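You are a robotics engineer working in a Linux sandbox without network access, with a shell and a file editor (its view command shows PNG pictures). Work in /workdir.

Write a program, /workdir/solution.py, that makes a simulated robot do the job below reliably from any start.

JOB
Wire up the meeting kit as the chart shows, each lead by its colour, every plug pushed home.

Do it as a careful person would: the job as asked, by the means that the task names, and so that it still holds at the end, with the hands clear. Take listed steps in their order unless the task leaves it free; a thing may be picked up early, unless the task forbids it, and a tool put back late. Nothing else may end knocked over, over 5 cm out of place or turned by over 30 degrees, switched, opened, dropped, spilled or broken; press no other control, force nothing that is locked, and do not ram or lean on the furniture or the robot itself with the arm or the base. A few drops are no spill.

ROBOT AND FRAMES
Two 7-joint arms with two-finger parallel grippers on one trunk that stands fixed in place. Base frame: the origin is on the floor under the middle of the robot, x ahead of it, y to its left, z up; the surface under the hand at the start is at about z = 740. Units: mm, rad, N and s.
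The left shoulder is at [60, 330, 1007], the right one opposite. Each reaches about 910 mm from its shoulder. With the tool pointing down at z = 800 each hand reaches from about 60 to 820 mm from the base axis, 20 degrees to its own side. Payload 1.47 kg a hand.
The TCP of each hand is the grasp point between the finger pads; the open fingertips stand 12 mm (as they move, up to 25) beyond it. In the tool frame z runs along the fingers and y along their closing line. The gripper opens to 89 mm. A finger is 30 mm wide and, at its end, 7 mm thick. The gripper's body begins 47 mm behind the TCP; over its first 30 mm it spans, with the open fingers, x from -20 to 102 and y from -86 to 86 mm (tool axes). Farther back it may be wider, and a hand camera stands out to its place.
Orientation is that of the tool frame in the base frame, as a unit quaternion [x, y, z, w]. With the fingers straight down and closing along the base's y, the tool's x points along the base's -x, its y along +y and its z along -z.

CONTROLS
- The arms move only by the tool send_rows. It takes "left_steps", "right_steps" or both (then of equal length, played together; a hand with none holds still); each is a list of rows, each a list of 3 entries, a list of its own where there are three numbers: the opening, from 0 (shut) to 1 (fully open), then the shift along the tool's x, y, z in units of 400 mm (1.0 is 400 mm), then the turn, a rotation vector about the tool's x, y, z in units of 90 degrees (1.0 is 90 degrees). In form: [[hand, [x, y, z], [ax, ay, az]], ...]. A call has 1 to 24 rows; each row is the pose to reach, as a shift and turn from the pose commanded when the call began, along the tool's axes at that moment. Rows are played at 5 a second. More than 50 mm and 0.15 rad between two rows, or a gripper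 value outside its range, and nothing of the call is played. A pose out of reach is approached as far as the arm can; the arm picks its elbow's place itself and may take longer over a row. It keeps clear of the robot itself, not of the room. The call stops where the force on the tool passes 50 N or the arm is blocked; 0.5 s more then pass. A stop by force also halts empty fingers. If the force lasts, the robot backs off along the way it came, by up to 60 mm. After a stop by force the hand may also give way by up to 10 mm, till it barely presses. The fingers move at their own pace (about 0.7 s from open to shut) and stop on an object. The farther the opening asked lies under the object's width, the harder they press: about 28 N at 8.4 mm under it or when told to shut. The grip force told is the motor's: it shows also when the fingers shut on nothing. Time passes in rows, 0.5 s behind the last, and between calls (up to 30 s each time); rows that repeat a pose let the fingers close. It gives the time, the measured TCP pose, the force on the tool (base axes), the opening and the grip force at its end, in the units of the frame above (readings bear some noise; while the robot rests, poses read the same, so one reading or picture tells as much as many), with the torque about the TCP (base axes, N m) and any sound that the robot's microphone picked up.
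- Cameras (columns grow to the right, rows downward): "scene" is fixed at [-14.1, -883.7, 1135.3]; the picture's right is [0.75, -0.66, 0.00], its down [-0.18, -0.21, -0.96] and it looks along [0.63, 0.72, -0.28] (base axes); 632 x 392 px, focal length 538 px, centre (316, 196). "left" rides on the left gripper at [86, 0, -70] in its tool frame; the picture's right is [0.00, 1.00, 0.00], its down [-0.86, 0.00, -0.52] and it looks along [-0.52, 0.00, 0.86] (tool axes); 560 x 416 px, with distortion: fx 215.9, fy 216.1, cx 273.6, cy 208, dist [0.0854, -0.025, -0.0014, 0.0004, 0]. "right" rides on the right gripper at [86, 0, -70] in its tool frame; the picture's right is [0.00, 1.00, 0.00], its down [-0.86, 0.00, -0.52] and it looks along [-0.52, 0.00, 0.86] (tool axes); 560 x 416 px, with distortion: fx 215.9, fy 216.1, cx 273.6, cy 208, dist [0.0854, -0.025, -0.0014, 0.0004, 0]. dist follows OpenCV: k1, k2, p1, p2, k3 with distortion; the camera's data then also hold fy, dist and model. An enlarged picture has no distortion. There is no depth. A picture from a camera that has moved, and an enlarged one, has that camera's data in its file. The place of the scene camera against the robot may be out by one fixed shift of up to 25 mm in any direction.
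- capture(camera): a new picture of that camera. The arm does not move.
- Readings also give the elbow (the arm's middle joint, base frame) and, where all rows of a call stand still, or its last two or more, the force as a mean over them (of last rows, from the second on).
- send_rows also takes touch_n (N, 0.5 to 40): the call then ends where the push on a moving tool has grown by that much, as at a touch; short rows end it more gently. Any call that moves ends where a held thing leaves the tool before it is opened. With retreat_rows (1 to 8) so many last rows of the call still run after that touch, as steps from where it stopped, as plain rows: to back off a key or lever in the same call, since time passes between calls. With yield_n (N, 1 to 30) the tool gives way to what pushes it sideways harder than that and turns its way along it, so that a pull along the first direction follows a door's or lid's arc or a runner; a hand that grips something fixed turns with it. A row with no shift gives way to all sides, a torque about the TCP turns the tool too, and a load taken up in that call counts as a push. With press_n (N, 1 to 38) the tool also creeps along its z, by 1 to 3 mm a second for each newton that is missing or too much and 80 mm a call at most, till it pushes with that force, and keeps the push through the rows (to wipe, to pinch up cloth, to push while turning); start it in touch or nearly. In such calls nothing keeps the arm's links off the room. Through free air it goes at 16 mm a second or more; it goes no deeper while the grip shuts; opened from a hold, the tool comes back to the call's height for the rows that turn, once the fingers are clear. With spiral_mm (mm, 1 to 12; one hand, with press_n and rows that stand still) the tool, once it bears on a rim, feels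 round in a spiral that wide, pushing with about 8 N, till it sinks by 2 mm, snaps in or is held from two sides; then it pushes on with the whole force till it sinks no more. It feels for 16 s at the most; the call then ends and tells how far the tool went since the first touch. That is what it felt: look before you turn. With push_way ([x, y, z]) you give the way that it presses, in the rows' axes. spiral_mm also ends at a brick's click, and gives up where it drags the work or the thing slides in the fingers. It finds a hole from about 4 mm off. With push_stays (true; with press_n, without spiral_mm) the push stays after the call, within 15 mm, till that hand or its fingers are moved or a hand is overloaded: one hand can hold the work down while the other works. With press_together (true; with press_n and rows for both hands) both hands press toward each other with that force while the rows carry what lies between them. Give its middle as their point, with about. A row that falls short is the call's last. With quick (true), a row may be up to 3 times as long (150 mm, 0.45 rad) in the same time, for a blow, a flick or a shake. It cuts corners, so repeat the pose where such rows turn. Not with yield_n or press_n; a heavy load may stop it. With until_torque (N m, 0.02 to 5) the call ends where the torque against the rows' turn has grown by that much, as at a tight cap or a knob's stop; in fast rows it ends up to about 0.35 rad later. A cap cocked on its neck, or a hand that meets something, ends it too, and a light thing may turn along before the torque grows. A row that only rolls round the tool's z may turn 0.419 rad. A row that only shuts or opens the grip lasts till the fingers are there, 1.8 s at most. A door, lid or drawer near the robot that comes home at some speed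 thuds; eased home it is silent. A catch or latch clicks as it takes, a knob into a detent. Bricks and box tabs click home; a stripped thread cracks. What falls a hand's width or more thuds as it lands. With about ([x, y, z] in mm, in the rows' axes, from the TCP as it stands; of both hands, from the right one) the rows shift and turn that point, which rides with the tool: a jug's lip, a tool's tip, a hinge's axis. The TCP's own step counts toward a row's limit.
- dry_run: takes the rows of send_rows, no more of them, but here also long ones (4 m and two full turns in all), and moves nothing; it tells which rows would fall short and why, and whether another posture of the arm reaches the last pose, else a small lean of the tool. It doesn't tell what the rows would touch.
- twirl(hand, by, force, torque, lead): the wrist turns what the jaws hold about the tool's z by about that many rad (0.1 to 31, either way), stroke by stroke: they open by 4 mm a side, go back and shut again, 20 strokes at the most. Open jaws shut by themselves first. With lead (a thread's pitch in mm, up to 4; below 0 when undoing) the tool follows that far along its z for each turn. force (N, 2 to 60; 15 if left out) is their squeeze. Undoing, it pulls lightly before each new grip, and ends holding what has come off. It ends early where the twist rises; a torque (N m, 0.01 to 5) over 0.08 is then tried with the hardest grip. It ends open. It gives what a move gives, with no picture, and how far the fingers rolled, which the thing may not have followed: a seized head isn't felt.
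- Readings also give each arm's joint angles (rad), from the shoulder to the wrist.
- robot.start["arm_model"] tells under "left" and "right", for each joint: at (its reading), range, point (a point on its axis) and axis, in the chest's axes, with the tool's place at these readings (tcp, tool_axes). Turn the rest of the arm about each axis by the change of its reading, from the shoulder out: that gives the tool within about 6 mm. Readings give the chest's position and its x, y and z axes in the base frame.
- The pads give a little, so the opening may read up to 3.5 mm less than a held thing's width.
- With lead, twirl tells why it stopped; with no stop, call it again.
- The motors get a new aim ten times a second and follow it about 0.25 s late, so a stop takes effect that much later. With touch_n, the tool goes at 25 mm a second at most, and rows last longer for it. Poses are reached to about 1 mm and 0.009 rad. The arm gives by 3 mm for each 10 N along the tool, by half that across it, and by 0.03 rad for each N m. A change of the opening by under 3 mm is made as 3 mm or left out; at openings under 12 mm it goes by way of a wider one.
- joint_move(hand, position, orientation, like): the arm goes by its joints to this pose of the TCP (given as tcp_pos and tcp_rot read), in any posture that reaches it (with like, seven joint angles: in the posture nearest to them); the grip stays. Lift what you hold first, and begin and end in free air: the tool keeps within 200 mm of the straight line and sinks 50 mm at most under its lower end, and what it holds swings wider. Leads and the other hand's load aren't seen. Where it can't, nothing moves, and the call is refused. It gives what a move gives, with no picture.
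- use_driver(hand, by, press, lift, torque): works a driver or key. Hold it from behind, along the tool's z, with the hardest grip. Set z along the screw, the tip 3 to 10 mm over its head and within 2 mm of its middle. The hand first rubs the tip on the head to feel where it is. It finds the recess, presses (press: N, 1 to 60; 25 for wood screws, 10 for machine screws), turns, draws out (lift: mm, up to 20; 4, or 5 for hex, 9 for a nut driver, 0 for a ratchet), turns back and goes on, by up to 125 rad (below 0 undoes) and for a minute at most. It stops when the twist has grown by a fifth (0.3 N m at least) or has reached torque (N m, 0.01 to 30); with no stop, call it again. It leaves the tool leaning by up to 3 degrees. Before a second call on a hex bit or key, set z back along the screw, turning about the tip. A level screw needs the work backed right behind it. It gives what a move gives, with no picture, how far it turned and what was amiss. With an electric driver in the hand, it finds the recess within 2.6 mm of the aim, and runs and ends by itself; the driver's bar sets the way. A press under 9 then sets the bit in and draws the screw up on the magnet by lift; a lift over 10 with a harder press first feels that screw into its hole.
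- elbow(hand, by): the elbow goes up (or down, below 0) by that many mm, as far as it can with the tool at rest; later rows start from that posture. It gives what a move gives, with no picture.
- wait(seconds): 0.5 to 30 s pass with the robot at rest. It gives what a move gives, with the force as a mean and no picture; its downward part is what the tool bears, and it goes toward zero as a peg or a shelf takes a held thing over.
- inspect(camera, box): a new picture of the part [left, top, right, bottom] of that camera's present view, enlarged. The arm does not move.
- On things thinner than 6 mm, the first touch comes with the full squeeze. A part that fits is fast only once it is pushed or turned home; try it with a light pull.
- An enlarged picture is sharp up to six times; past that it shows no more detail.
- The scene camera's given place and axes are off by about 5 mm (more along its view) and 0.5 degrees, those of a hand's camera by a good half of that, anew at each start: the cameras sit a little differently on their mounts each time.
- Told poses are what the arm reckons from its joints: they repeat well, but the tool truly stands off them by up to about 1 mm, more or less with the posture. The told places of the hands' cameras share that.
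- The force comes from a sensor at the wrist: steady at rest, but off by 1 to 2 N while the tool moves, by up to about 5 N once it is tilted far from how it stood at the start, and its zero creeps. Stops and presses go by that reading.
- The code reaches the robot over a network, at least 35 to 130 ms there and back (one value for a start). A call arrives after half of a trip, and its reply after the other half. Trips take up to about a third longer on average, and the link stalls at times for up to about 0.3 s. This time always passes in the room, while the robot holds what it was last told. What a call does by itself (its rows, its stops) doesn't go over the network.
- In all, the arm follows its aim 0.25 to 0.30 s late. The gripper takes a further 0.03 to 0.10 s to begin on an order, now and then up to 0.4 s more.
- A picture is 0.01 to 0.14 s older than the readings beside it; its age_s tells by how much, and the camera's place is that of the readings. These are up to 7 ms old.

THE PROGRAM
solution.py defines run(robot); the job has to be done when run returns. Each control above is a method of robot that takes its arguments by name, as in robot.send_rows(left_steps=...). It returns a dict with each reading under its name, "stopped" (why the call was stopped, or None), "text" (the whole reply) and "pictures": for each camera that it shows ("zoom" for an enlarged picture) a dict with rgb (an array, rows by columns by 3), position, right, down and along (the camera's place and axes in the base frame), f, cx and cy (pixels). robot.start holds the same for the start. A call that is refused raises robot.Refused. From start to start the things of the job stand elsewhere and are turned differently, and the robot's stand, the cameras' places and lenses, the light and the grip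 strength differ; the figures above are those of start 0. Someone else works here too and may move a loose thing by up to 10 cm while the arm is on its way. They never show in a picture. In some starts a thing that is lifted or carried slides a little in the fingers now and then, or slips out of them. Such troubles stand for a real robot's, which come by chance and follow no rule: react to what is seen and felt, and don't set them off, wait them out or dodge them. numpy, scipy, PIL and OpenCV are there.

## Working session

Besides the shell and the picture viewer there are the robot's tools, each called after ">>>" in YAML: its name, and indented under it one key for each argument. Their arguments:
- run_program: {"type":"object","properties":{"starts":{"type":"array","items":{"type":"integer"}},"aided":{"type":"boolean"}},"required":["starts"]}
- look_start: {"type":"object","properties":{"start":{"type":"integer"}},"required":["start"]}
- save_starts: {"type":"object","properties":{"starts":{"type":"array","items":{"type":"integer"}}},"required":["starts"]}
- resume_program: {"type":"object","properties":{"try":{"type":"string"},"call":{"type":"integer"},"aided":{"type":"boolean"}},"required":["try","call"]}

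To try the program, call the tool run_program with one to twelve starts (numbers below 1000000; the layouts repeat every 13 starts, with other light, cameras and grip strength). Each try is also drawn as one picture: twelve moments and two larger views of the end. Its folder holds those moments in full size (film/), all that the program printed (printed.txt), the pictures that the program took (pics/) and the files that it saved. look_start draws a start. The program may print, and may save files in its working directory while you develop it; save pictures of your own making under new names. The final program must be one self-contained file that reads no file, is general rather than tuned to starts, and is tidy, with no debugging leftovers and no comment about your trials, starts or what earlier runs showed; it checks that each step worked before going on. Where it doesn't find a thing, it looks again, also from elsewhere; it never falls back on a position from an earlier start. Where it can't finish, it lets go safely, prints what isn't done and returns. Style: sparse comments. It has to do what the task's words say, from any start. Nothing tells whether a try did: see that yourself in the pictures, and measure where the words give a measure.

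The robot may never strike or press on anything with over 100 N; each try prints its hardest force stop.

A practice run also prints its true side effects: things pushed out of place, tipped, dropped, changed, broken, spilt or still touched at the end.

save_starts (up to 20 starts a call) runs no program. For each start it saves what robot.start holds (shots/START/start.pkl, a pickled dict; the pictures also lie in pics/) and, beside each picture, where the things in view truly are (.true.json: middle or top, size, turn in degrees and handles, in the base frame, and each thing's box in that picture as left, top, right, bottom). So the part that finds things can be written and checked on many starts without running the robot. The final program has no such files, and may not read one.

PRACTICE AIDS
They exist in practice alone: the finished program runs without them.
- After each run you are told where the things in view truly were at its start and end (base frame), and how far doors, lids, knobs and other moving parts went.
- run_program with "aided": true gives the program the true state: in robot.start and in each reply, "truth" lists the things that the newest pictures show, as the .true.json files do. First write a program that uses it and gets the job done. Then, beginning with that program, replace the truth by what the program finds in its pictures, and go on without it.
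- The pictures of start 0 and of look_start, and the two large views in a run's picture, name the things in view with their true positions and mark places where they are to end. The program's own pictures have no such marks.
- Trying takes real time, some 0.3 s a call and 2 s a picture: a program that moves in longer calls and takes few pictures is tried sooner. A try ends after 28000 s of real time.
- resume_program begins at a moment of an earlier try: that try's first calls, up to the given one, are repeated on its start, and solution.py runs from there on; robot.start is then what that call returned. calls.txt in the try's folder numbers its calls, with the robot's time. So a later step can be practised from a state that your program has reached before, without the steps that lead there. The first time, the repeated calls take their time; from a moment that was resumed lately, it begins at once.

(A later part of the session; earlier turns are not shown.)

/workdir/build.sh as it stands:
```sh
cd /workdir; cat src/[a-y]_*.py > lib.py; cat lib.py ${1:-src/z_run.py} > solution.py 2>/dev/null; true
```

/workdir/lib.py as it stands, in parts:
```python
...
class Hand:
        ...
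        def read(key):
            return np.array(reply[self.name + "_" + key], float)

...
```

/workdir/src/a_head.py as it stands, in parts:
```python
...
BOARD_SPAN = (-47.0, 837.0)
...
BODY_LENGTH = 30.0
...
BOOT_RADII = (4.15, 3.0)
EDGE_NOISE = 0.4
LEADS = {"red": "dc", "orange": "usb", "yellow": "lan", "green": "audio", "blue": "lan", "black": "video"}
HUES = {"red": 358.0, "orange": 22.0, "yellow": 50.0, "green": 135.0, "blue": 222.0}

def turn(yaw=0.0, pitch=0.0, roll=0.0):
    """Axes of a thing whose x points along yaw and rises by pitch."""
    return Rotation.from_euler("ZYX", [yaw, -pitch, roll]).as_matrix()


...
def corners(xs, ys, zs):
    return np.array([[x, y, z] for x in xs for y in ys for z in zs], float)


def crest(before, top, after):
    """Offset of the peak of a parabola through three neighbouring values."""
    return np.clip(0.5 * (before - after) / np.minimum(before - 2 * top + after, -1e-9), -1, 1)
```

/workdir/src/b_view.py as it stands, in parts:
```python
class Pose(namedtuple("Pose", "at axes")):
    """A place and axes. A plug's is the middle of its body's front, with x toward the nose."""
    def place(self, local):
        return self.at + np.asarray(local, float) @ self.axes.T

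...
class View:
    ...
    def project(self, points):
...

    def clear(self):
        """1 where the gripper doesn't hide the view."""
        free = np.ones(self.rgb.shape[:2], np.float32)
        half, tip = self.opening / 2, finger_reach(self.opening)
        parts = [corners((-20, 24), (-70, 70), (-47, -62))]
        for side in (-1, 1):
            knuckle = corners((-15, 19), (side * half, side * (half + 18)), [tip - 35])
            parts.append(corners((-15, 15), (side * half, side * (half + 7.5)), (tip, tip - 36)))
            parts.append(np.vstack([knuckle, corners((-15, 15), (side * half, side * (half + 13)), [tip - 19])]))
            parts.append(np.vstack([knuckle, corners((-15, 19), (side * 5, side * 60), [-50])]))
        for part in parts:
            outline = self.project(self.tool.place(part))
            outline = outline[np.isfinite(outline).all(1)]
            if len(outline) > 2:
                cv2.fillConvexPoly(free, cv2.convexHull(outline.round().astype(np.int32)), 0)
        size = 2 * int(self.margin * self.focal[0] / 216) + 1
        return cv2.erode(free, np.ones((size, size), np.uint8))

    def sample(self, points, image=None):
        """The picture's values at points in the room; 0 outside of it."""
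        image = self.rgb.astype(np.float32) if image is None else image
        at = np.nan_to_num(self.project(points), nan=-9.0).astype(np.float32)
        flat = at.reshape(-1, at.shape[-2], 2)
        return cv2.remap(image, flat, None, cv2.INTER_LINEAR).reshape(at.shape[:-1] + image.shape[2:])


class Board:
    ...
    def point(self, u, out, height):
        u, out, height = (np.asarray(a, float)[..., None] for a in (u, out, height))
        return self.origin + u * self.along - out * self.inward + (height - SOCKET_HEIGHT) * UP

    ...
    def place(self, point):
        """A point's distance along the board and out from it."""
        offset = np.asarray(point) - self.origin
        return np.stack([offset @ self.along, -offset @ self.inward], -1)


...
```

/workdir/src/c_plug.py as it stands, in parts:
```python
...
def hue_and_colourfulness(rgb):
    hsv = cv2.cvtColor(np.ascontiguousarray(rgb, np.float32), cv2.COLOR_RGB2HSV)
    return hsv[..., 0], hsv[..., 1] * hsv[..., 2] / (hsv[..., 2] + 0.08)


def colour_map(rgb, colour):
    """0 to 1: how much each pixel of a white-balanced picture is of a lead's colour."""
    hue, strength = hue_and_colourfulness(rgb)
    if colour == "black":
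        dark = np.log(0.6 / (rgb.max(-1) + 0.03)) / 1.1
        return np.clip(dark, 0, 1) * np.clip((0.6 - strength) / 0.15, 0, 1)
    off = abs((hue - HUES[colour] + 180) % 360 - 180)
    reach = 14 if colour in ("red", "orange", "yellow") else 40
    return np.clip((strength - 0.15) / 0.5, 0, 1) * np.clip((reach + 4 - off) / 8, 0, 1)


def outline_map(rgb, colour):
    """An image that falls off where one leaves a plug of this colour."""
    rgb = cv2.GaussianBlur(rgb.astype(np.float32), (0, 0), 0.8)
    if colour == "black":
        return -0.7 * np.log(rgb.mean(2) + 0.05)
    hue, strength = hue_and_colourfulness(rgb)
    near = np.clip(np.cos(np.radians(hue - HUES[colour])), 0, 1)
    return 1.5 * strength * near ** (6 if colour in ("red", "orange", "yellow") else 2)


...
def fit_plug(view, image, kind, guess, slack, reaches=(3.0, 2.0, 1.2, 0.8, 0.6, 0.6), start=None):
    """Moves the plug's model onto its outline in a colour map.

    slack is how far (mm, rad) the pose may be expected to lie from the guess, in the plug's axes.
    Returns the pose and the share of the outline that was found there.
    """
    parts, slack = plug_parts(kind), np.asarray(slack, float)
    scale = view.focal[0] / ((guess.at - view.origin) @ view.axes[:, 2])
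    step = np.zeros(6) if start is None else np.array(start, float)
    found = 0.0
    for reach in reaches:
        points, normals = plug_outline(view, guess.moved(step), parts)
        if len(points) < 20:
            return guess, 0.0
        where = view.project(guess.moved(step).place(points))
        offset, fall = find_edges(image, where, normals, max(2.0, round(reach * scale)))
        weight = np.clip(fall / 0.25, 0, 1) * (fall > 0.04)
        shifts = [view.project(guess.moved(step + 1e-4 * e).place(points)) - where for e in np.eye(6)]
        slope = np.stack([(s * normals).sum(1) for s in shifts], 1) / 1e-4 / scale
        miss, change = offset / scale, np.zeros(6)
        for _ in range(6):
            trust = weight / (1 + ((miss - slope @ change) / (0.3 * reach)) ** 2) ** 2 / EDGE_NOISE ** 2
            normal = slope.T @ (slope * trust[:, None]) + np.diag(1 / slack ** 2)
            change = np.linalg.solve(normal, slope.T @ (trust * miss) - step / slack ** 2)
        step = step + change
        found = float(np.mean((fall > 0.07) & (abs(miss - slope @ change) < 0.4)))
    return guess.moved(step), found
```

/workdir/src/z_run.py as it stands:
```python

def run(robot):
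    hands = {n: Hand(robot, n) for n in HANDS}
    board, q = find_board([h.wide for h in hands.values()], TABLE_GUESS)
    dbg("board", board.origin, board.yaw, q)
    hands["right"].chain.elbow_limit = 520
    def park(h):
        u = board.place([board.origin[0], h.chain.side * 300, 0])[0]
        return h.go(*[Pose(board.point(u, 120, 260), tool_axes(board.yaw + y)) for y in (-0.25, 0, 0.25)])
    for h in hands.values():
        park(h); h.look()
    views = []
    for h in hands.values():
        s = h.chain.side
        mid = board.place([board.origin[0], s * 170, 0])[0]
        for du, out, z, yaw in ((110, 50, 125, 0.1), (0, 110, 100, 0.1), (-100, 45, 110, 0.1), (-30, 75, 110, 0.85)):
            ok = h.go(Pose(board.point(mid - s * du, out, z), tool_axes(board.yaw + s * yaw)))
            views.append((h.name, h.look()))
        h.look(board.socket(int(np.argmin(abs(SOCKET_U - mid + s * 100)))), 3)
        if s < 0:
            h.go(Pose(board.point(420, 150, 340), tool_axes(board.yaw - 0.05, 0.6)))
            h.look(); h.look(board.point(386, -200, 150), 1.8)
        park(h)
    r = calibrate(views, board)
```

View /workdir/tmp/s.png

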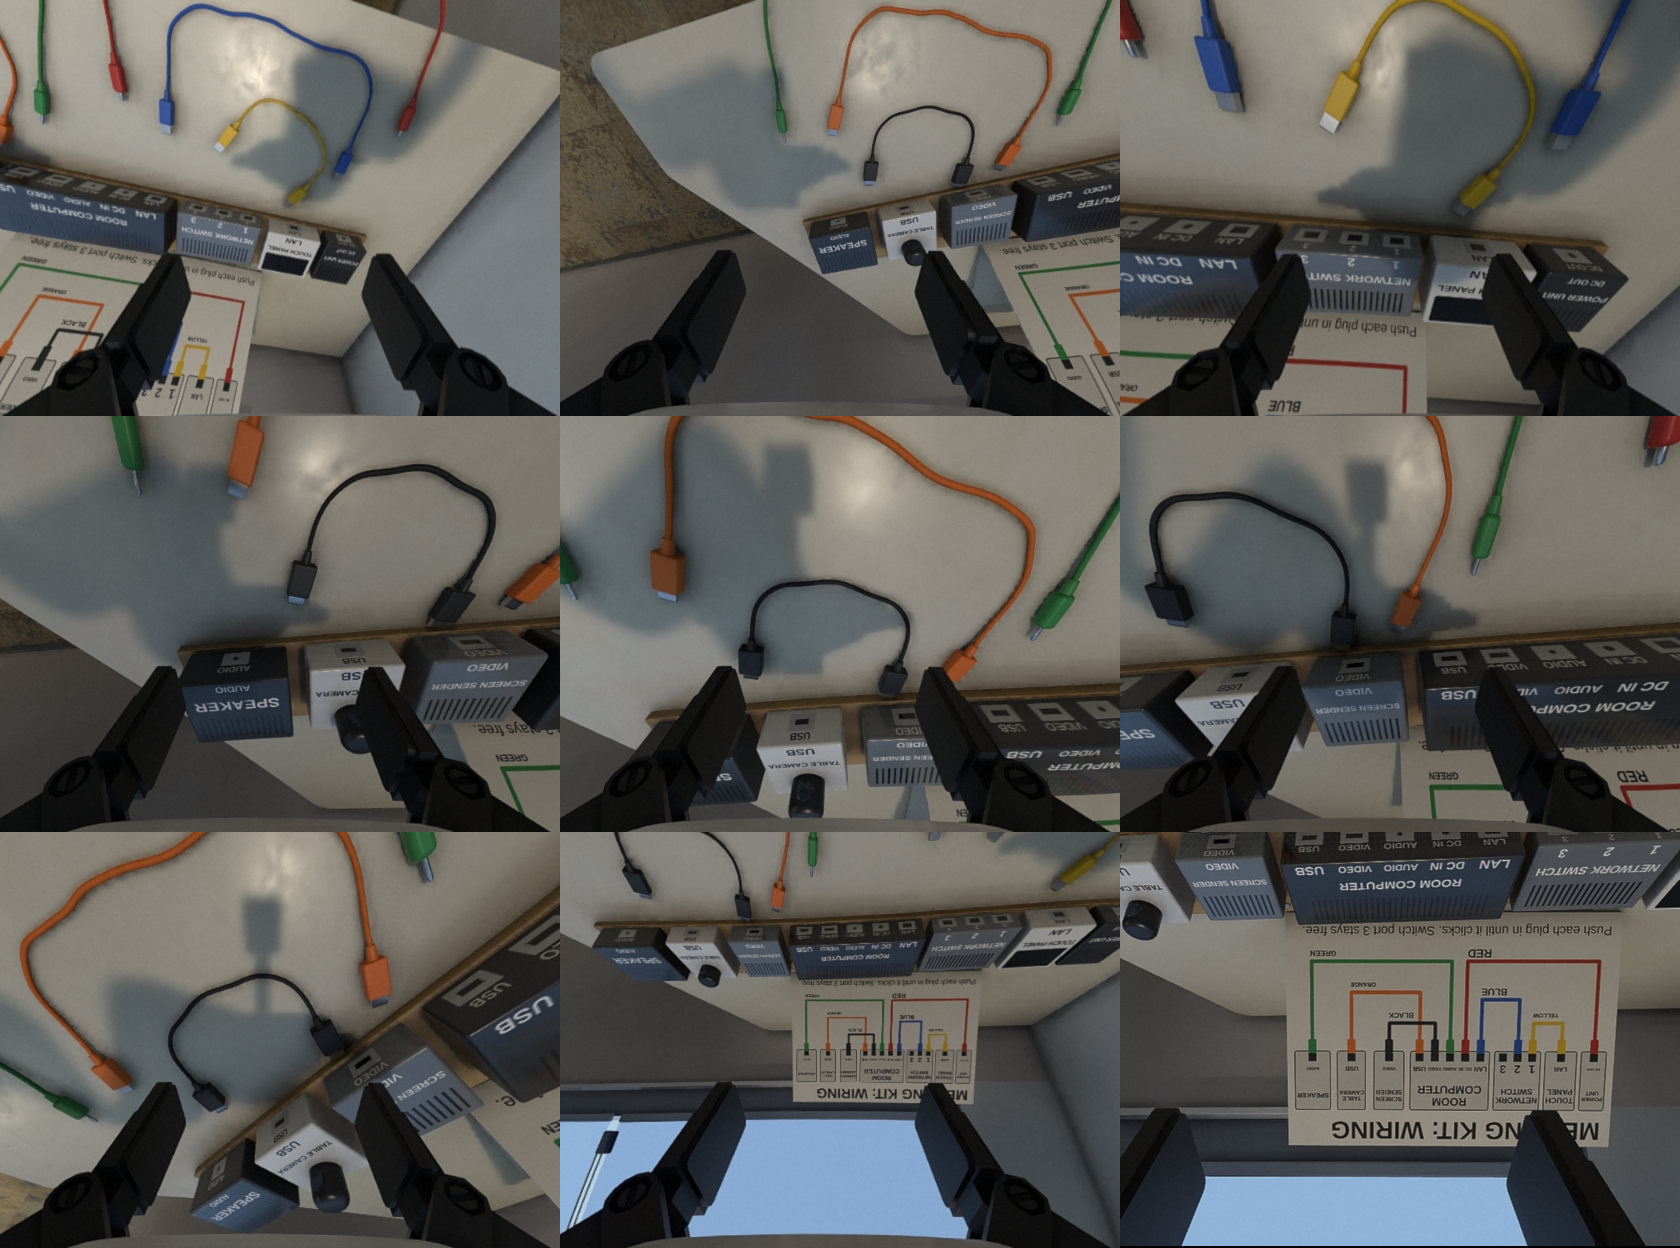

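```bash
cd /workdir; cut -c1-220 runs/005_start0/printed.txt | head -90; cat runs/005_start0/solution.py | tail -60
```

```text
{'name': 'orange plug', 'centre': [542.0, -169.0, 746.0], 'size': [17.0, 12.0, 49.0], 'yaw': -81.0, 'tilt': 90, 'foot_top_z': [740.0, 752.0]}
go right [ 539.5 -169.4  806.7] -> [539.3, -169.8, 806.8] [0.1, 0.1, -0.1] 30.8 0.0 [-0.03, 0.01, 0.0] []
go right [ 539.5 -169.4  766.7] -> [539.4, -169.0, 766.6] [-0.3, -0.1, 0.3] 30.8 0.1 [0.0, -0.06, -0.01] []
go right [ 539.5 -169.4  766.7] -> [539.4, -169.0, 766.8] [-0.3, 0.1, 0.5] 16.8 27.3 [-0.04, -0.06, -0.01] []
go right [ 539.5 -169.4  811.7] -> [539.3, -169.8, 811.9] [-0.1, -0.3, 0.0] 16.8 27.8 [0.03, -0.02, -0.01] []
go right [ 607.  -173.8  804.2] -> [606.9, -173.9, 803.9] [0.0, 0.2, -0.1] 16.8 28.1 [-0.04, 0.01, -0.01] []
go right [ 616.  -173.8  789.2] -> [615.9, -174.4, 788.7] [0.0, 0.0, -0.3] 16.8 28.3 [-0.01, 0.0, 0.0] []
go right [ 619.  -173.8  789.2] -> [619.1, -173.9, 788.6] [-0.2, 0.1, 0.0] 16.8 27.9 [-0.02, -0.01, 0.0] []
go right [ 620.5 -173.8  789.2] -> [620.6, -173.9, 788.9] [-0.2, 0.3, -0.4] 16.8 27.8 [-0.06, -0.03, -0.01] []
go right [ 622.  -173.8  789.2] -> [621.9, -173.6, 788.8] [0.0, 0.0, -0.3] 16.8 27.7 [0.0, 0.0, -0.01] []
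go right [ 623.5 -173.8  789.2] -> [623.3, -173.6, 788.9] [-0.5, 0.2, 0.1] 16.8 28.5 [0.0, -0.03, 0.0] []
go right [ 625.  -173.8  789.2] -> [624.2, -173.3, 789.0] [-2.6, 0.0, 0.5] 16.8 28.0 [-0.03, 0.02, -0.01] []
go right [ 626.5 -173.8  789.2] -> [624.9, -173.4, 789.0] [-3.8, 0.2, 1.1] 16.8 27.5 [0.0, 0.06, 0.0] []
go right [ 628.  -173.8  789.2] -> [625.3, -173.3, 789.1] [-6.4, -0.9, 2.6] 16.8 28.2 [-0.04, 0.09, -0.02] []
go right [ 629.5 -173.8  789.2] -> [625.7, -173.5, 789.1] [-8.6, -0.4, 3.5] 16.8 27.6 [-0.05, 0.09, -0.01] []
go right [ 631.  -173.8  789.2] -> [626.8, -173.7, 789.1] [-9.4, -0.9, 3.9] 16.8 28.4 [-0.03, 0.09, -0.03] []
go right [ 632.5 -173.8  789.2] -> [627.3, -173.7, 789.1] [-12.1, -1.3, 5.1] 16.8 27.6 [-0.03, 0.13, -0.04] []
go right [ 634.  -173.8  789.2] -> [628.3, -173.6, 789.1] [-13.6, -2.0, 5.6] 16.8 27.9 [0.0, 0.17, -0.05] []
go right [ 635.5 -173.8  789.2] -> [632.2, -173.6, 789.0] [-9.3, -0.8, 3.9] 16.8 27.1 [-0.05, 0.09, -0.03] ['heard: snap']
go right [ 637.  -173.8  789.2] -> [632.3, -173.6, 789.0] [-12.5, -1.2, 5.3] 16.8 27.8 [-0.07, 0.06, -0.02] []
go right [ 638.5 -173.8  789.2] -> [632.3, -173.6, 789.0] [-15.9, -2.0, 6.5] 16.8 28.0 [-0.09, 0.07, 0.0] []
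go right [ 631.3 -173.6  789. ] -> [632.0, -173.7, 788.8] [2.3, 0.8, -1.9] 16.8 28.1 [-0.03, -0.06, 0.01] []
go right [ 630.3 -173.6  789. ] -> [632.0, -173.7, 788.8] [2.3, 0.9, -1.9] 16.8 27.8 [-0.04, -0.06, 0.01] []
go right [ 631.3 -173.6  789. ] -> [630.5, -173.7, 788.8] [-0.1, 0.0, 0.0] 26.7 0.2 [-0.01, -0.02, 0.0] []
go right [ 631.3 -173.6  829. ] -> [631.2, -173.8, 828.9] [-0.1, 0.3, 0.0] 26.7 0.0 [-0.04, -0.01, 0.0] []
go right [ 572.3 -173.6  869. ] -> [572.0, -173.9, 869.0] [0.3, 0.4, -0.1] 26.7 0.1 [-0.06, 0.04, -0.02] []
{'name': 'green plug', 'centre': [574.0, -132.0, 746.0], 'size': [12.0, 12.0, 54.0], 'yaw': -91.0, 'tilt': 90, 'foot_top_z': [740.0, 752.0]}
go right [ 569.  -131.9  806.7] -> [568.7, -131.8, 806.4] [0.0, 0.2, -0.2] 26.7 0.1 [-0.03, 0.0, -0.03] []
go right [ 569.  -131.9  766.7] -> [568.3, -132.1, 766.4] [0.0, 0.1, -0.2] 26.7 0.0 [-0.03, 0.01, 0.0] []
go right [ 569.  -131.9  766.7] -> [568.5, -131.9, 766.8] [0.3, 0.4, 0.2] 12.0 27.7 [-0.05, 0.04, 0.0] []
go right [ 569.  -131.9  811.7] -> [568.7, -131.7, 811.7] [0.0, 0.0, -0.2] 12.0 27.9 [-0.01, -0.01, -0.02] []
go right [602.  -89.8 804.2] -> [601.6, -89.8, 803.7] [0.3, -0.1, -0.3] 12.0 27.9 [0.0, 0.06, 0.0] []
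go right [611.  -89.8 789.2] -> [610.7, -89.8, 789.5] [-0.1, 0.0, -0.1] 12.0 28.4 [-0.03, -0.01, 0.0] []
go right [614.  -89.8 789.2] -> [614.0, -89.5, 789.5] [0.1, 0.1, 0.0] 12.0 28.2 [-0.04, 0.01, -0.01] []
go right [615.5 -89.8 789.2] -> [615.5, -89.4, 789.4] [-0.1, -0.1, -0.4] 12.0 27.9 [0.0, 0.0, -0.01] []
go right [617.  -89.8 789.2] -> [617.0, -89.4, 789.4] [0.1, -0.1, -0.3] 12.0 28.3 [-0.02, 0.03, -0.01] []
go right [618.5 -89.8 789.2] -> [618.3, -89.2, 789.1] [0.2, -0.1, -0.2] 12.0 27.9 [-0.01, 0.03, -0.03] []
go right [620.  -89.8 789.2] -> [620.0, -89.7, 789.0] [0.0, -1.4, -0.4] 12.0 27.9 [0.0, 0.02, -0.05] []
go right [621.5 -89.8 789.2] -> [621.0, -89.7, 788.9] [-2.1, -1.6, 0.3] 12.0 28.0 [0.02, 0.01, -0.04] []
go right [623.  -89.8 789.2] -> [621.7, -89.8, 788.8] [-3.6, -1.5, 1.2] 12.0 27.5 [-0.03, 0.04, -0.05] []
go right [624.5 -89.8 789.2] -> [623.2, -89.8, 788.7] [-4.6, -1.6, 1.9] 12.0 28.4 [-0.1, 0.03, -0.07] []
go right [626.  -89.8 789.2] -> [624.5, -90.0, 788.9] [-4.6, -1.7, 1.2] 12.0 27.7 [-0.07, 0.04, -0.07] []
go right [627.5 -89.8 789.2] -> [625.3, -89.8, 789.1] [-6.0, -2.0, 1.7] 12.0 28.0 [-0.12, 0.09, -0.08] []
go right [629.  -89.8 789.2] -> [625.7, -89.7, 789.1] [-7.6, -2.5, 2.3] 12.0 27.4 [-0.1, 0.09, -0.1] []
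go right [630.5 -89.8 789.2] -> [626.7, -89.8, 789.2] [-9.7, -3.2, 3.4] 12.0 28.0 [-0.08, 0.13, -0.11] []
go right [632.  -89.8 789.2] -> [627.1, -89.9, 789.2] [-11.0, -2.8, 4.1] 12.0 28.0 [-0.1, 0.12, -0.1] []
go right [633.5 -89.8 789.2] -> [628.0, -89.8, 789.3] [-14.1, -3.5, 5.4] 12.0 27.9 [-0.12, 0.14, -0.12] []
go right [635.  -89.8 789.2] -> [629.7, -89.7, 789.0] [-13.6, -3.3, 5.2] 12.0 28.3 [-0.13, 0.15, -0.11] []
go right [636.5 -89.8 789.2] -> [631.2, -89.6, 789.1] [-13.6, -3.4, 5.5] 12.0 27.4 [-0.13, 0.18, -0.1] ['heard: snap']
go right [638.  -89.8 789.2] -> [631.8, -89.9, 789.1] [-14.0, -3.5, 5.7] 12.0 27.8 [-0.13, 0.16, -0.08] []
go right [630.8 -89.9 789.1] -> [631.5, -90.1, 788.8] [2.6, 0.7, -1.9] 12.0 28.1 [-0.06, -0.01, 0.01] []
go right [629.8 -89.9 789.1] -> [631.5, -90.1, 788.8] [2.6, 0.8, -1.9] 12.0 28.1 [-0.07, -0.01, 0.0] []
go right [630.8 -89.9 789.1] -> [630.5, -89.7, 789.1] [-0.1, 0.1, -0.2] 22.0 0.0 [-0.03, -0.01, -0.01] []
go right [630.8 -89.9 829.1] -> [630.6, -90.1, 829.1] [0.3, 0.3, 0.0] 22.0 0.1 [-0.05, 0.03, -0.03] []
go right [571.8 -89.9 869.1] -> [571.2, -90.3, 869.5] [0.0, 0.0, -0.1] 22.0 0.0 [0.0, 0.0, 0.0] []
go right [ 450. -250.  950.] -> [449.7, -249.7, 950.0] [0.4, 0.0, 0.1] 22.0 0.1 [0.01, 0.06, -0.02] []
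{'name': 'yellow plug', 'centre': [562.0, 98.0, 747.0], 'size': [15.0, 14.0, 53.0], 'yaw': -105.0, 'tilt': 90, 'foot_top_z': [740.0, 754.0]}
go left [557.7  99.2 806.7] -> [557.5, 99.7, 806.8] [0.1, -0.1, 0.0] 28.8 0.1 [0.02, 0.01, 0.0] []
go left [557.7  99.2 766.7] -> [557.4, 99.5, 766.8] [0.1, -0.3, 0.2] 28.8 0.0 [0.04, 0.02, 0.01] []
go left [557.7  99.2 766.7] -> [557.2, 99.5, 767.2] [0.2, 0.1, 0.3] 14.8 27.9 [0.01, 0.02, 0.0] []
go left [557.7  99.2 811.7] -> [557.1, 99.8, 811.8] [0.1, -0.1, -0.3] 14.8 28.1 [0.01, 0.02, -0.01] []
go left [603.  135.7 803.2] -> [603.0, 136.2, 803.0] [0.1, -0.2, -0.1] 14.8 28.0 [0.02, 0.02, 0.01] []
go left [612.  135.7 788.2] -> [611.9, 136.0, 788.0] [-0.1, -0.1, 0.0] 14.8 28.1 [0.01, -0.01, 0.01] []
go left [615.  135.7 788.2] -> [614.8, 136.1, 787.9] [-0.1, -0.1, -0.2] 14.8 28.4 [0.0, -0.01, 0.0] []
go left [616.5 135.7 788.2] -> [616.2, 136.4, 787.9] [-0.1, -0.1, 0.0] 14.8 27.4 [0.02, -0.01, 0.0] []
go left [618.  135.7 788.2] -> [617.9, 136.2, 787.8] [-0.2, -0.2, -0.1] 14.8 28.0 [0.03, -0.02, 0.0] []
go left [619.5 135.7 788.2] -> [619.4, 136.4, 787.8] [-0.2, -0.3, -0.1] 14.8 28.1 [0.01, 0.0, 0.0] []
go left [621.  135.7 788.2] -> [620.7, 135.8, 787.7] [-0.7, -1.6, -0.2] 14.8 27.9 [-0.03, 0.01, -0.04] []
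go left [622.5 135.7 788.2] -> [621.3, 135.8, 788.0] [-2.5, -1.5, 0.5] 14.8 27.7 [0.0, 0.01, -0.03] []
go left [624.  135.7 788.2] -> [622.6, 135.5, 788.1] [-4.2, -1.5, 0.9] 14.8 28.2 [-0.02, 0.05, -0.03] []
go left [625.5 135.7 788.2] -> [624.1, 135.4, 788.0] [-4.1, -0.8, 1.0] 14.8 27.6 [0.0, 0.03, -0.02] []
go left [627.  135.7 788.2] -> [624.3, 135.4, 788.0] [-5.5, -1.1, 1.6] 14.8 28.1 [-0.02, 0.02, -0.02] []
go left [628.5 135.7 788.2] -> [625.6, 135.4, 788.0] [-7.1, -1.0, 2.6] 14.8 28.1 [0.01, 0.03, -0.01] []
go left [630.  135.7 788.2] -> [626.9, 135.3, 788.1] [-8.8, 0.0, 3.4] 14.8 27.3 [0.02, 0.04, 0.01] []
go left [631.5 135.7 788.2] -> [627.0, 135.3, 788.1] [-11.2, 0.5, 4.5] 14.8 28.0 [0.03, 0.06, 0.02] []
go left [633.  135.7 788.2] -> [629.3, 135.4, 788.1] [-9.1, 0.0, 3.2] 14.8 27.9 [0.01, 0.08, 0.0] []
go left [634.5 135.7 788.2] -> [629.8, 135.4, 788.2] [-12.3, 0.1, 4.8] 14.8 28.2 [0.01, 0.09, 0.01] []
go left [636.  135.7 788.2] -> [629.9, 135.4, 788.2] [-14.1, 1.0, 5.7] 14.8 27.8 [0.01, 0.1, 0.03] []
go left [637.5 135.7 788.2] -> [632.2, 135.3, 788.3] [-12.7, 0.3, 4.6] 14.8 27.8 [0.04, 0.09, 0.0] ['heard: snap']
go left [631.2 135.3 788.3] -> [632.0, 135.3, 788.1] [1.4, -2.3, -1.3] 14.8 28.0 [-0.01, 0.07, -0.06] []
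go left [630.2 135.3 788.3] -> [631.9, 135.4, 788.0] [5.0, -2.9, -2.6] 14.8 27.8 [-0.03, 0.01, -0.06] []
go left [631.2 135.3 788.3] -> [631.3, 135.8, 788.0] [0.1, -0.2, 0.1] 24.8 0.1 [0.03, 0.02, 0.0] []
go left [631.2 135.3 828.3] -> [631.3, 135.9, 828.7] [-0.1, -0.2, 0.0] 24.8 0.1 [0.03, 0.0, -0.01] []
go left [572.2 135.3 868.3] -> [571.8, 135.6, 868.1] [0.0, -0.1, 0.3] 24.8 0.1 [0.01, 0.01, 0.0] []
def down(yaw=0.0, pitch=0.0):
    # pitch>0: fingers lean forward (toward +x)
    return (Rot.from_euler('z', yaw) * Rot.from_euler('y', -pitch)).as_matrix() @ np.diag([-1.0, 1, -1])

class Dev:
    def __init__(s, robot):
        s.r = robot; s.last = robot.start
        s.cmd = {h: (np.array(s.last[h+'_tcp_pos']), Rot.from_quat(s.last[h+'_tcp_rot']).as_matrix()) for h in ('left','right')}
        s.open = {h: s.last[h+'_opening']/89 for h in s.cmd}
        s.log = []
    def pose(s,h):
        return np.array(s.last[h+'_tcp_pos']), Rot.from_quat(s.last[h+'_tcp_rot']).as_matrix()
    def go(s, h, p, R=None, op=None, step=40, hold=1, **kw):
        p0,R0 = s.cmd[h]
        p = np.array(p,float); R = R0 if R is None else R
        if op is not None: s.open[h]=op
        d = R0.T@(p-p0); w = Rot.from_matrix(R0.T@R).as_rotvec()
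        n = int(max(1,np.ceil(np.linalg.norm(d)/step),np.ceil(np.linalg.norm(w)/0.13)))
        assert n+hold<=24
        rows=[[float(s.open[h]), (d*min(1,i/n)/400).tolist(), (w*min(1,i/n)/(np.pi/2)).tolist()] for i in range(1,n+1+hold)]
        t=time.time()
        s.last = s.r.send_rows(**{h+'_steps':rows}, **kw)
        s.cmd[h]=(p,R)
        if s.last['stopped']: s.cmd[h]=s.pose(h)
        print('go',h,p.round(1),'->',s.last[h+'_tcp_pos'],s.last[h+'_wrist_force'],s.last[h+'_opening'],s.last[h+'_grip_force'],s.last[h+'_wrist_torque'],[l for l in s.last['text'].split('\n') if not l.startswith(('left_','right_','time','chest','left joints','right joints'))])
        return s.last
    def keep(s,name,res):
        s.log.append((name,{k:({c:dict(p) for c,p in v.items()} if k=='pictures' else v) for k,v in res.items()}))
        pickle.dump(s.log,open('log.pkl','wb'))
    def zoom(s,h,P,name,k=6):
        p,R=s.pose(h); c=p+R@[86,0,-70]; d=R.T@(np.array(P,float)-c)
        z=d@[-0.52,0,0.854]; x=d[1]/z; y=d@[-0.854,0,-0.52]/z; r2=x*x+y*y; g=1+0.0854*r2-0.025*r2*r2
        u,v=273.6+216*x*g,208+216*y*g; w,hh=280/k,208/k
        r=s.r.inspect(camera=h,box=[int(u-w),int(v-hh),int(u-w)+int(2*w)+1,int(v-hh)+int(2*hh)+1]); s.keep(name,r); return r

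def run(robot):
    d=Dev(robot)
    r=robot.joint_move(hand='right',position=[480,-200,900],orientation=[0,1,0,0],like=[0.35,0.1,0,2.1,0,0.9,-2.8])
    d.last=r; d.cmd['right']=(np.array([480,-200,900.]),down())
    for h,n,nose,w,hh,sock,near in (('right','orange',9,17,12,478,(542,-169)),('right','green',14,12,12,394,(574,-132)),('left','yellow',13,15,14,168.5,(562,98))):
        if h=='left': d.go('right',[450,-250,950],down())
        r=robot.capture(camera='scene')
        t=min((t for t in r['truth'] if t['name']==n+' plug'),key=lambda t:np.hypot(t['centre'][0]-near[0],t['centre'][1]-near[1])); print(t)
        yaw=np.radians(t['yaw']+90); a=np.array([np.cos(yaw),np.sin(yaw),0])
        g=np.array(t['centre'])+a*((40+nose)/2-nose-18); g[2]=766.7
        d.go(h,g+[0,0,40],down(yaw),op=(w+14)/89,hold=3); d.go(h,g,step=15)
        d.zoom(h,g+[0,0,-20],n+'pre',4)
        d.go(h,g,op=0,hold=5); d.zoom(h,g+[0,0,-20],n+'grip',4)
        d.go(h,g+[0,0,45],step=15); d.zoom(h,g+[0,0,25],n+'lift',4)
        S=np.array([649,304.2-sock,768.5]); T=S+[-nose-18,0,766.7-740-hh/2]
        d.go(h,T+[-15,0,15],down(),step=25); d.go(h,T+[-6,0,0],step=10,hold=3); d.zoom(h,S-[15,0,0],n+'front',4)
        d.keep(n+'full',robot.capture(camera=h))
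        for x in np.arange(-3,nose+8,1.5):
            r=d.go(h,T+[x,0,0],hold=2)
            if r[h+'_wrist_force'][0]<-30: break
        d.zoom(h,S-[15,0,0],n+'in',4)
        p=d.pose(h)[0]
        d.go(h,p-[1,0,0],hold=2);d.go(h,p-[2,0,0],hold=2)
        d.go(h,p-[1,0,0],op=(w+10)/89,hold=4); d.go(h,p+[-1,0,40],step=15); d.zoom(h,S-[15,0,0],n+'after',4)
        d.go(h,p+[-60,0,80])
```

```bash
cd /workdir; python - <<'EOF'
import re
s=open('src/b_view.py').read()
s=s.replace('''    def clear(self):''','''    def ground(self, height):
        """Where each pixel's ray meets a level plane; far off for rays that don't."""
        rows, columns = self.rgb.shape[:2]
        flat = (np.stack(np.meshgrid(np.arange(columns), np.arange(rows)), -1) - self.centre) / self.focal
        if self.dist.any():
            flat = cv2.undistortPoints(flat.reshape(-1, 1, 2), np.eye(3), self.dist).reshape(flat.shape)
        rays = flat @ self.axes[:, :2].T + self.axes[:, 2]
        return self.origin + rays * (self.origin[2] - height) / np.maximum(-rays[..., 2:], 0.01)

    def scale(self, point):
        """Pixels to the millimetre at a point."""
        return self.focal[0] / max((point - self.origin) @ self.axes[:, 2], 30.0)

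    def clear(self):''')
s=s.replace('''        for part in parts:
            outline = self.project(self.tool.place(part))
            outline = outline[np.isfinite(outline).all(1)]
            if len(outline) > 2:
                cv2.fillConvexPoly(free, cv2.convexHull(outline.round().astype(np.int32)), 0)
        size = 2 * int(self.margin * self.focal[0] / 216) + 1
        return cv2.erode(free, np.ones((size, size), np.uint8))
''','''        return self.without([self.tool.place(part) for part in parts], self.margin * self.focal[0] / 216)

    def without(self, solids, margin=0):
        """1 outside the hulls of these point clouds, widened by so many pixels."""
        free = np.ones(self.rgb.shape[:2], np.float32)
        for solid in solids:
            outline = self.project(solid)
            outline = outline[np.isfinite(outline).all(1)]
            if len(outline) > 2:
                cv2.fillConvexPoly(free, cv2.convexHull(outline.round().astype(np.int32)), 0)
        return cv2.erode(free, np.ones((2 * int(margin) + 1,) * 2, np.uint8))
''')
s=s.replace('''        free = np.ones(self.rgb.shape[:2], np.float32)
        half, tip =''','''        half, tip =''')
open('src/b_view.py','w').write(s)
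s=open('src/c_plug.py').read()
a=s.index('def colour_map'); b=s.index('def outline_map')
s=s[:a]+'''def colour_maps(rgb, span):
    """0 to 1: how much each pixel of a white-balanced picture is of each lead's colour.

    Black is what is much darker than its surroundings, and narrower than span pixels.
    """
    hue, strength = hue_and_colourfulness(rgb)
    bright = rgb.max(-1) + 0.03
    around = cv2.morphologyEx(bright, cv2.MORPH_CLOSE, np.ones((int(span) | 1,) * 2, np.uint8))
    maps = {"black": ramp(np.log(around / bright), 0.4, 0.8) * ramp(strength, 0.5, 0.35)}
    for colour, (middle, reach) in HUES.items():
        off = abs((hue - middle + 180) % 360 - 180)
        maps[colour] = ramp(strength, 0.2, 0.6) * ramp(off, reach + 4, reach - 4)
    return maps


'''+s[b:]
s=s.replace('''    near = np.clip(np.cos(np.radians(hue - HUES[colour])), 0, 1)
    return 1.5 * strength * near ** (6 if colour in ("red", "orange", "yellow") else 2)''','''    middle, reach = HUES[colour]
    return 1.5 * strength * np.clip(np.cos(np.radians(hue - middle)), 0, 1) ** (84 / reach)''')
s=s.replace("scale = view.focal[0] / ((guess.at - view.origin) @ view.axes[:, 2])","scale = view.scale(guess.at)")
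open('src/c_plug.py','w').write(s)
s=open('src/a_head.py').read()
s=s.replace('HUES = {"red": 358.0, "orange": 22.0, "yellow": 50.0, "green": 135.0, "blue": 222.0}','HUES = {"red": (356, 14), "orange": (23, 13), "yellow": (51, 15), "green": (135, 40), "blue": (222, 40)}')
s=s.replace('''def crest(''','''def ramp(value, zero, one):
    return np.clip((value - zero) / (one - zero), 0, 1)


def crest(''')
open('src/a_head.py','w').write(s)
EOF
cat > src/d_sight.py <<'EOF'


def table_white(view, board):
    """The colour of the lit table top in this camera."""
    u, out = np.meshgrid(np.arange(*BOARD_SPAN, 4.0), np.arange(20, 200, 4.0))
    seen = view.sample(board.point(u, out, 0), np.dstack([view.rgb, view.clear()]).astype(np.float32))
    seen = seen[seen[..., 3] > 0.99][:, :3]
    shade = seen.min(1)
    return np.median(seen[shade >= np.percentile(shade, 60)], axis=0)


class Sight:
    """What a picture shows on the table before the board, but for the hidden solids."""

    def __init__(self, view, white, board, hidden=()):
        self.view, self.board = view, board
        ground = view.ground(board.table)
        scale = view.scale(ground[len(ground) // 2, ground.shape[1] // 2])
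        self.rgb = view.rgb.astype(np.float32) / white
        smooth = cv2.GaussianBlur(self.rgb, (0, 0), max(0.5, 0.4 * scale))
        self.usable = view.clear() * (board.place(ground)[..., 1] > 7)
        shown = self.usable * view.without(hidden, 1 + 1.5 * scale)
        self.maps = {colour: (found * shown).astype(np.float32)
                     for colour, found in colour_maps(smooth, 55 * scale).items()}
        self.clutter = np.max(list(self.maps.values()), axis=0)

    def grid(self, height):
        u, out = np.meshgrid(np.arange(BOARD_SPAN[0] - 200, BOARD_SPAN[1] + 200, 2.0), np.arange(8, 360, 2.0))
        return self.board.point(u, out, height)

    def plugs(self, colour, kind):
        """The lying plugs of this colour as (score, pose), best first."""
        image = self.maps[colour]
        grid = self.grid(kind.height / 2)
        solid = cv2.blur(self.view.sample(grid, image), (5, 5))
        middles = grid[(solid > 0.55) & (solid > ndimage.maximum_filter(solid, 7) - 0.12)][:1500]
        if not len(middles):
            return []
        side, top = kind.width / 2, kind.height / 2
        body = corners((-13, -7, 0, 7, 13), (2 - side, 0, side - 2), (2.5 - top, top - 2.5))
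        flanks = corners((-20, -10, 0, 10), (-side - 9, side + 9), [0])
        ends = corners((-21, -28, -35, 21, 25, 29), [0], [-1])
        turns = np.array([turn(yaw) for yaw in np.arange(48) * np.pi / 24])
        spots = middles[:, None, None] + np.vstack([body, flanks, ends]) @ turns.transpose(0, 2, 1)
        seen = self.view.sample(spots.reshape(len(middles), -1, 3), image).reshape(spots.shape[:-1])
        body, flanks, ends = np.split(seen, [len(body), len(body) + len(flanks)], -1)
        score = (body.mean(-1) - 0.6 * np.maximum(flanks[..., ::2].mean(-1), flanks[..., 1::2].mean(-1))
                 + 0.25 * (ends[..., :3].mean(-1) - ends[..., 3:].mean(-1)))
        found = []
        while score.max() > PLUG_SCORE:
            i, j = np.unravel_index(score.argmax(), score.shape)
            found.append((float(score[i, j]), Pose(middles[i] + turns[j][:, 0] * BODY_LENGTH / 2, turns[j])))
            score[np.linalg.norm(middles - middles[i], axis=1) < 22] = 0
        return found
EOF
sed -i 's/^EDGE_NOISE = 0.4/EDGE_NOISE = 0.4\nPLUG_SCORE = 0.4/' src/a_head.py
bash build.sh; cat shots/0/pics/*left*.true.json | head -c 900; ls shots/0 shots/0/pics
```

```text
{"time_s": 0.0, "things": [{"name": "red lead", "centre": [456.0, 88.0, 742.0], "corners": [[554.0, -97.0, 746.0], [556.0, 273.0, 746.0], [444.0, 262.0, 742.0], [447.0, -86.0, 742.0]], "top_z": 746.0, "box": [112, 126, 338, 204]}, {"name": "red plug", "centre": [579.0, 273.0, 746.0], "size": [13.0, 13.0, 50.0], "yaw": -90.0, "tilt": 90, "foot_top_z": [740.0, 753.0], "box": [324, 203, 333, 225]}, {"name": "red plug", "centre": [577.0, -97.0, 746.0], "size": [13.0, 13.0, 50.0], "yaw": -90.0, "tilt": 90, "foot_top_z": [740.0, 753.0], "box": [128, 203, 142, 225]}, {"name": "blue lead", "centre": [383.0, 104.0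, 741.0], "corners": [[465.0, 229.0, 749.0], [381.0, 217.0, 744.0], [367.0, -11.0, 742.0], [445.0, -28.0, 748.0]], "top_z": 749.0, "box": [142, 73, 317, 158]}, {"name": "blue plug", "centre": [490.0, 229.0, 748.0], "size": [15.0, 14.0, 53.0], "yaw": -90.0, "tilt": 89, "foot_top_z": [741.shots/0:
pics
start.pkl

shots/0/pics:
000_left.json
000_left.png
000_left.true.json
000_right.json
000_right.png
000_right.true.json
000_scene.json
000_scene.png
000_scene.true.json
```

>>> save_starts:
  starts: [13,14,15,16,17,18,19,20,21,22,23,24,25,26,27,28,29,30,31,32]

```text
shots/13: start.pkl, pics/000_scene.true.json, pics/000_right.true.json, pics/000_left.true.json
shots/14: start.pkl, pics/000_scene.true.json, pics/000_right.true.json, pics/000_left.true.json
shots/15: start.pkl, pics/000_scene.true.json, pics/000_right.true.json, pics/000_left.true.json
shots/16: start.pkl, pics/000_scene.true.json, pics/000_right.true.json, pics/000_left.true.json
shots/17: start.pkl, pics/000_scene.true.json, pics/000_right.true.json, pics/000_left.true.json
shots/18: start.pkl, pics/000_scene.true.json, pics/000_right.true.json, pics/000_left.true.json
shots/19: start.pkl, pics/000_scene.true.json, pics/000_right.true.json, pics/000_left.true.json
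shots/20: start.pkl, pics/000_scene.true.json, pics/000_right.true.json, pics/000_left.true.json
shots/21: start.pkl, pics/000_scene.true.json, pics/000_right.true.json, pics/000_left.true.json
shots/22: start.pkl, pics/000_scene.true.json, pics/000_right.true.json, pics/000_left.true.json
shots/23: start.pkl, pics/000_scene.true.json, pics/000_right.true.json, pics/000_left.true.json
shots/24: start.pkl, pics/000_scene.true.json, pics/000_right.true.json, pics/000_left.true.json
shots/25: start.pkl, pics/000_scene.true.json, pics/000_right.true.json, pics/000_left.true.json
shots/26: start.pkl, pics/000_scene.true.json, pics/000_right.true.json, pics/000_left.true.json
shots/27: start.pkl, pics/000_scene.true.json, pics/000_right.true.json, pics/000_left.true.json
shots/28: start.pkl, pics/000_scene.true.json, pics/000_right.true.json, pics/000_left.true.json
shots/29: start.pkl, pics/000_scene.true.json, pics/000_right.true.json, pics/000_left.true.json
shots/30: start.pkl, pics/000_scene.true.json, pics/000_right.true.json, pics/000_left.true.json
shots/31: start.pkl, pics/000_scene.true.json, pics/000_right.true.json, pics/000_left.true.json
shots/32: start.pkl, pics/000_scene.true.json, pics/000_right.true.json, pics/000_left.true.json
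```

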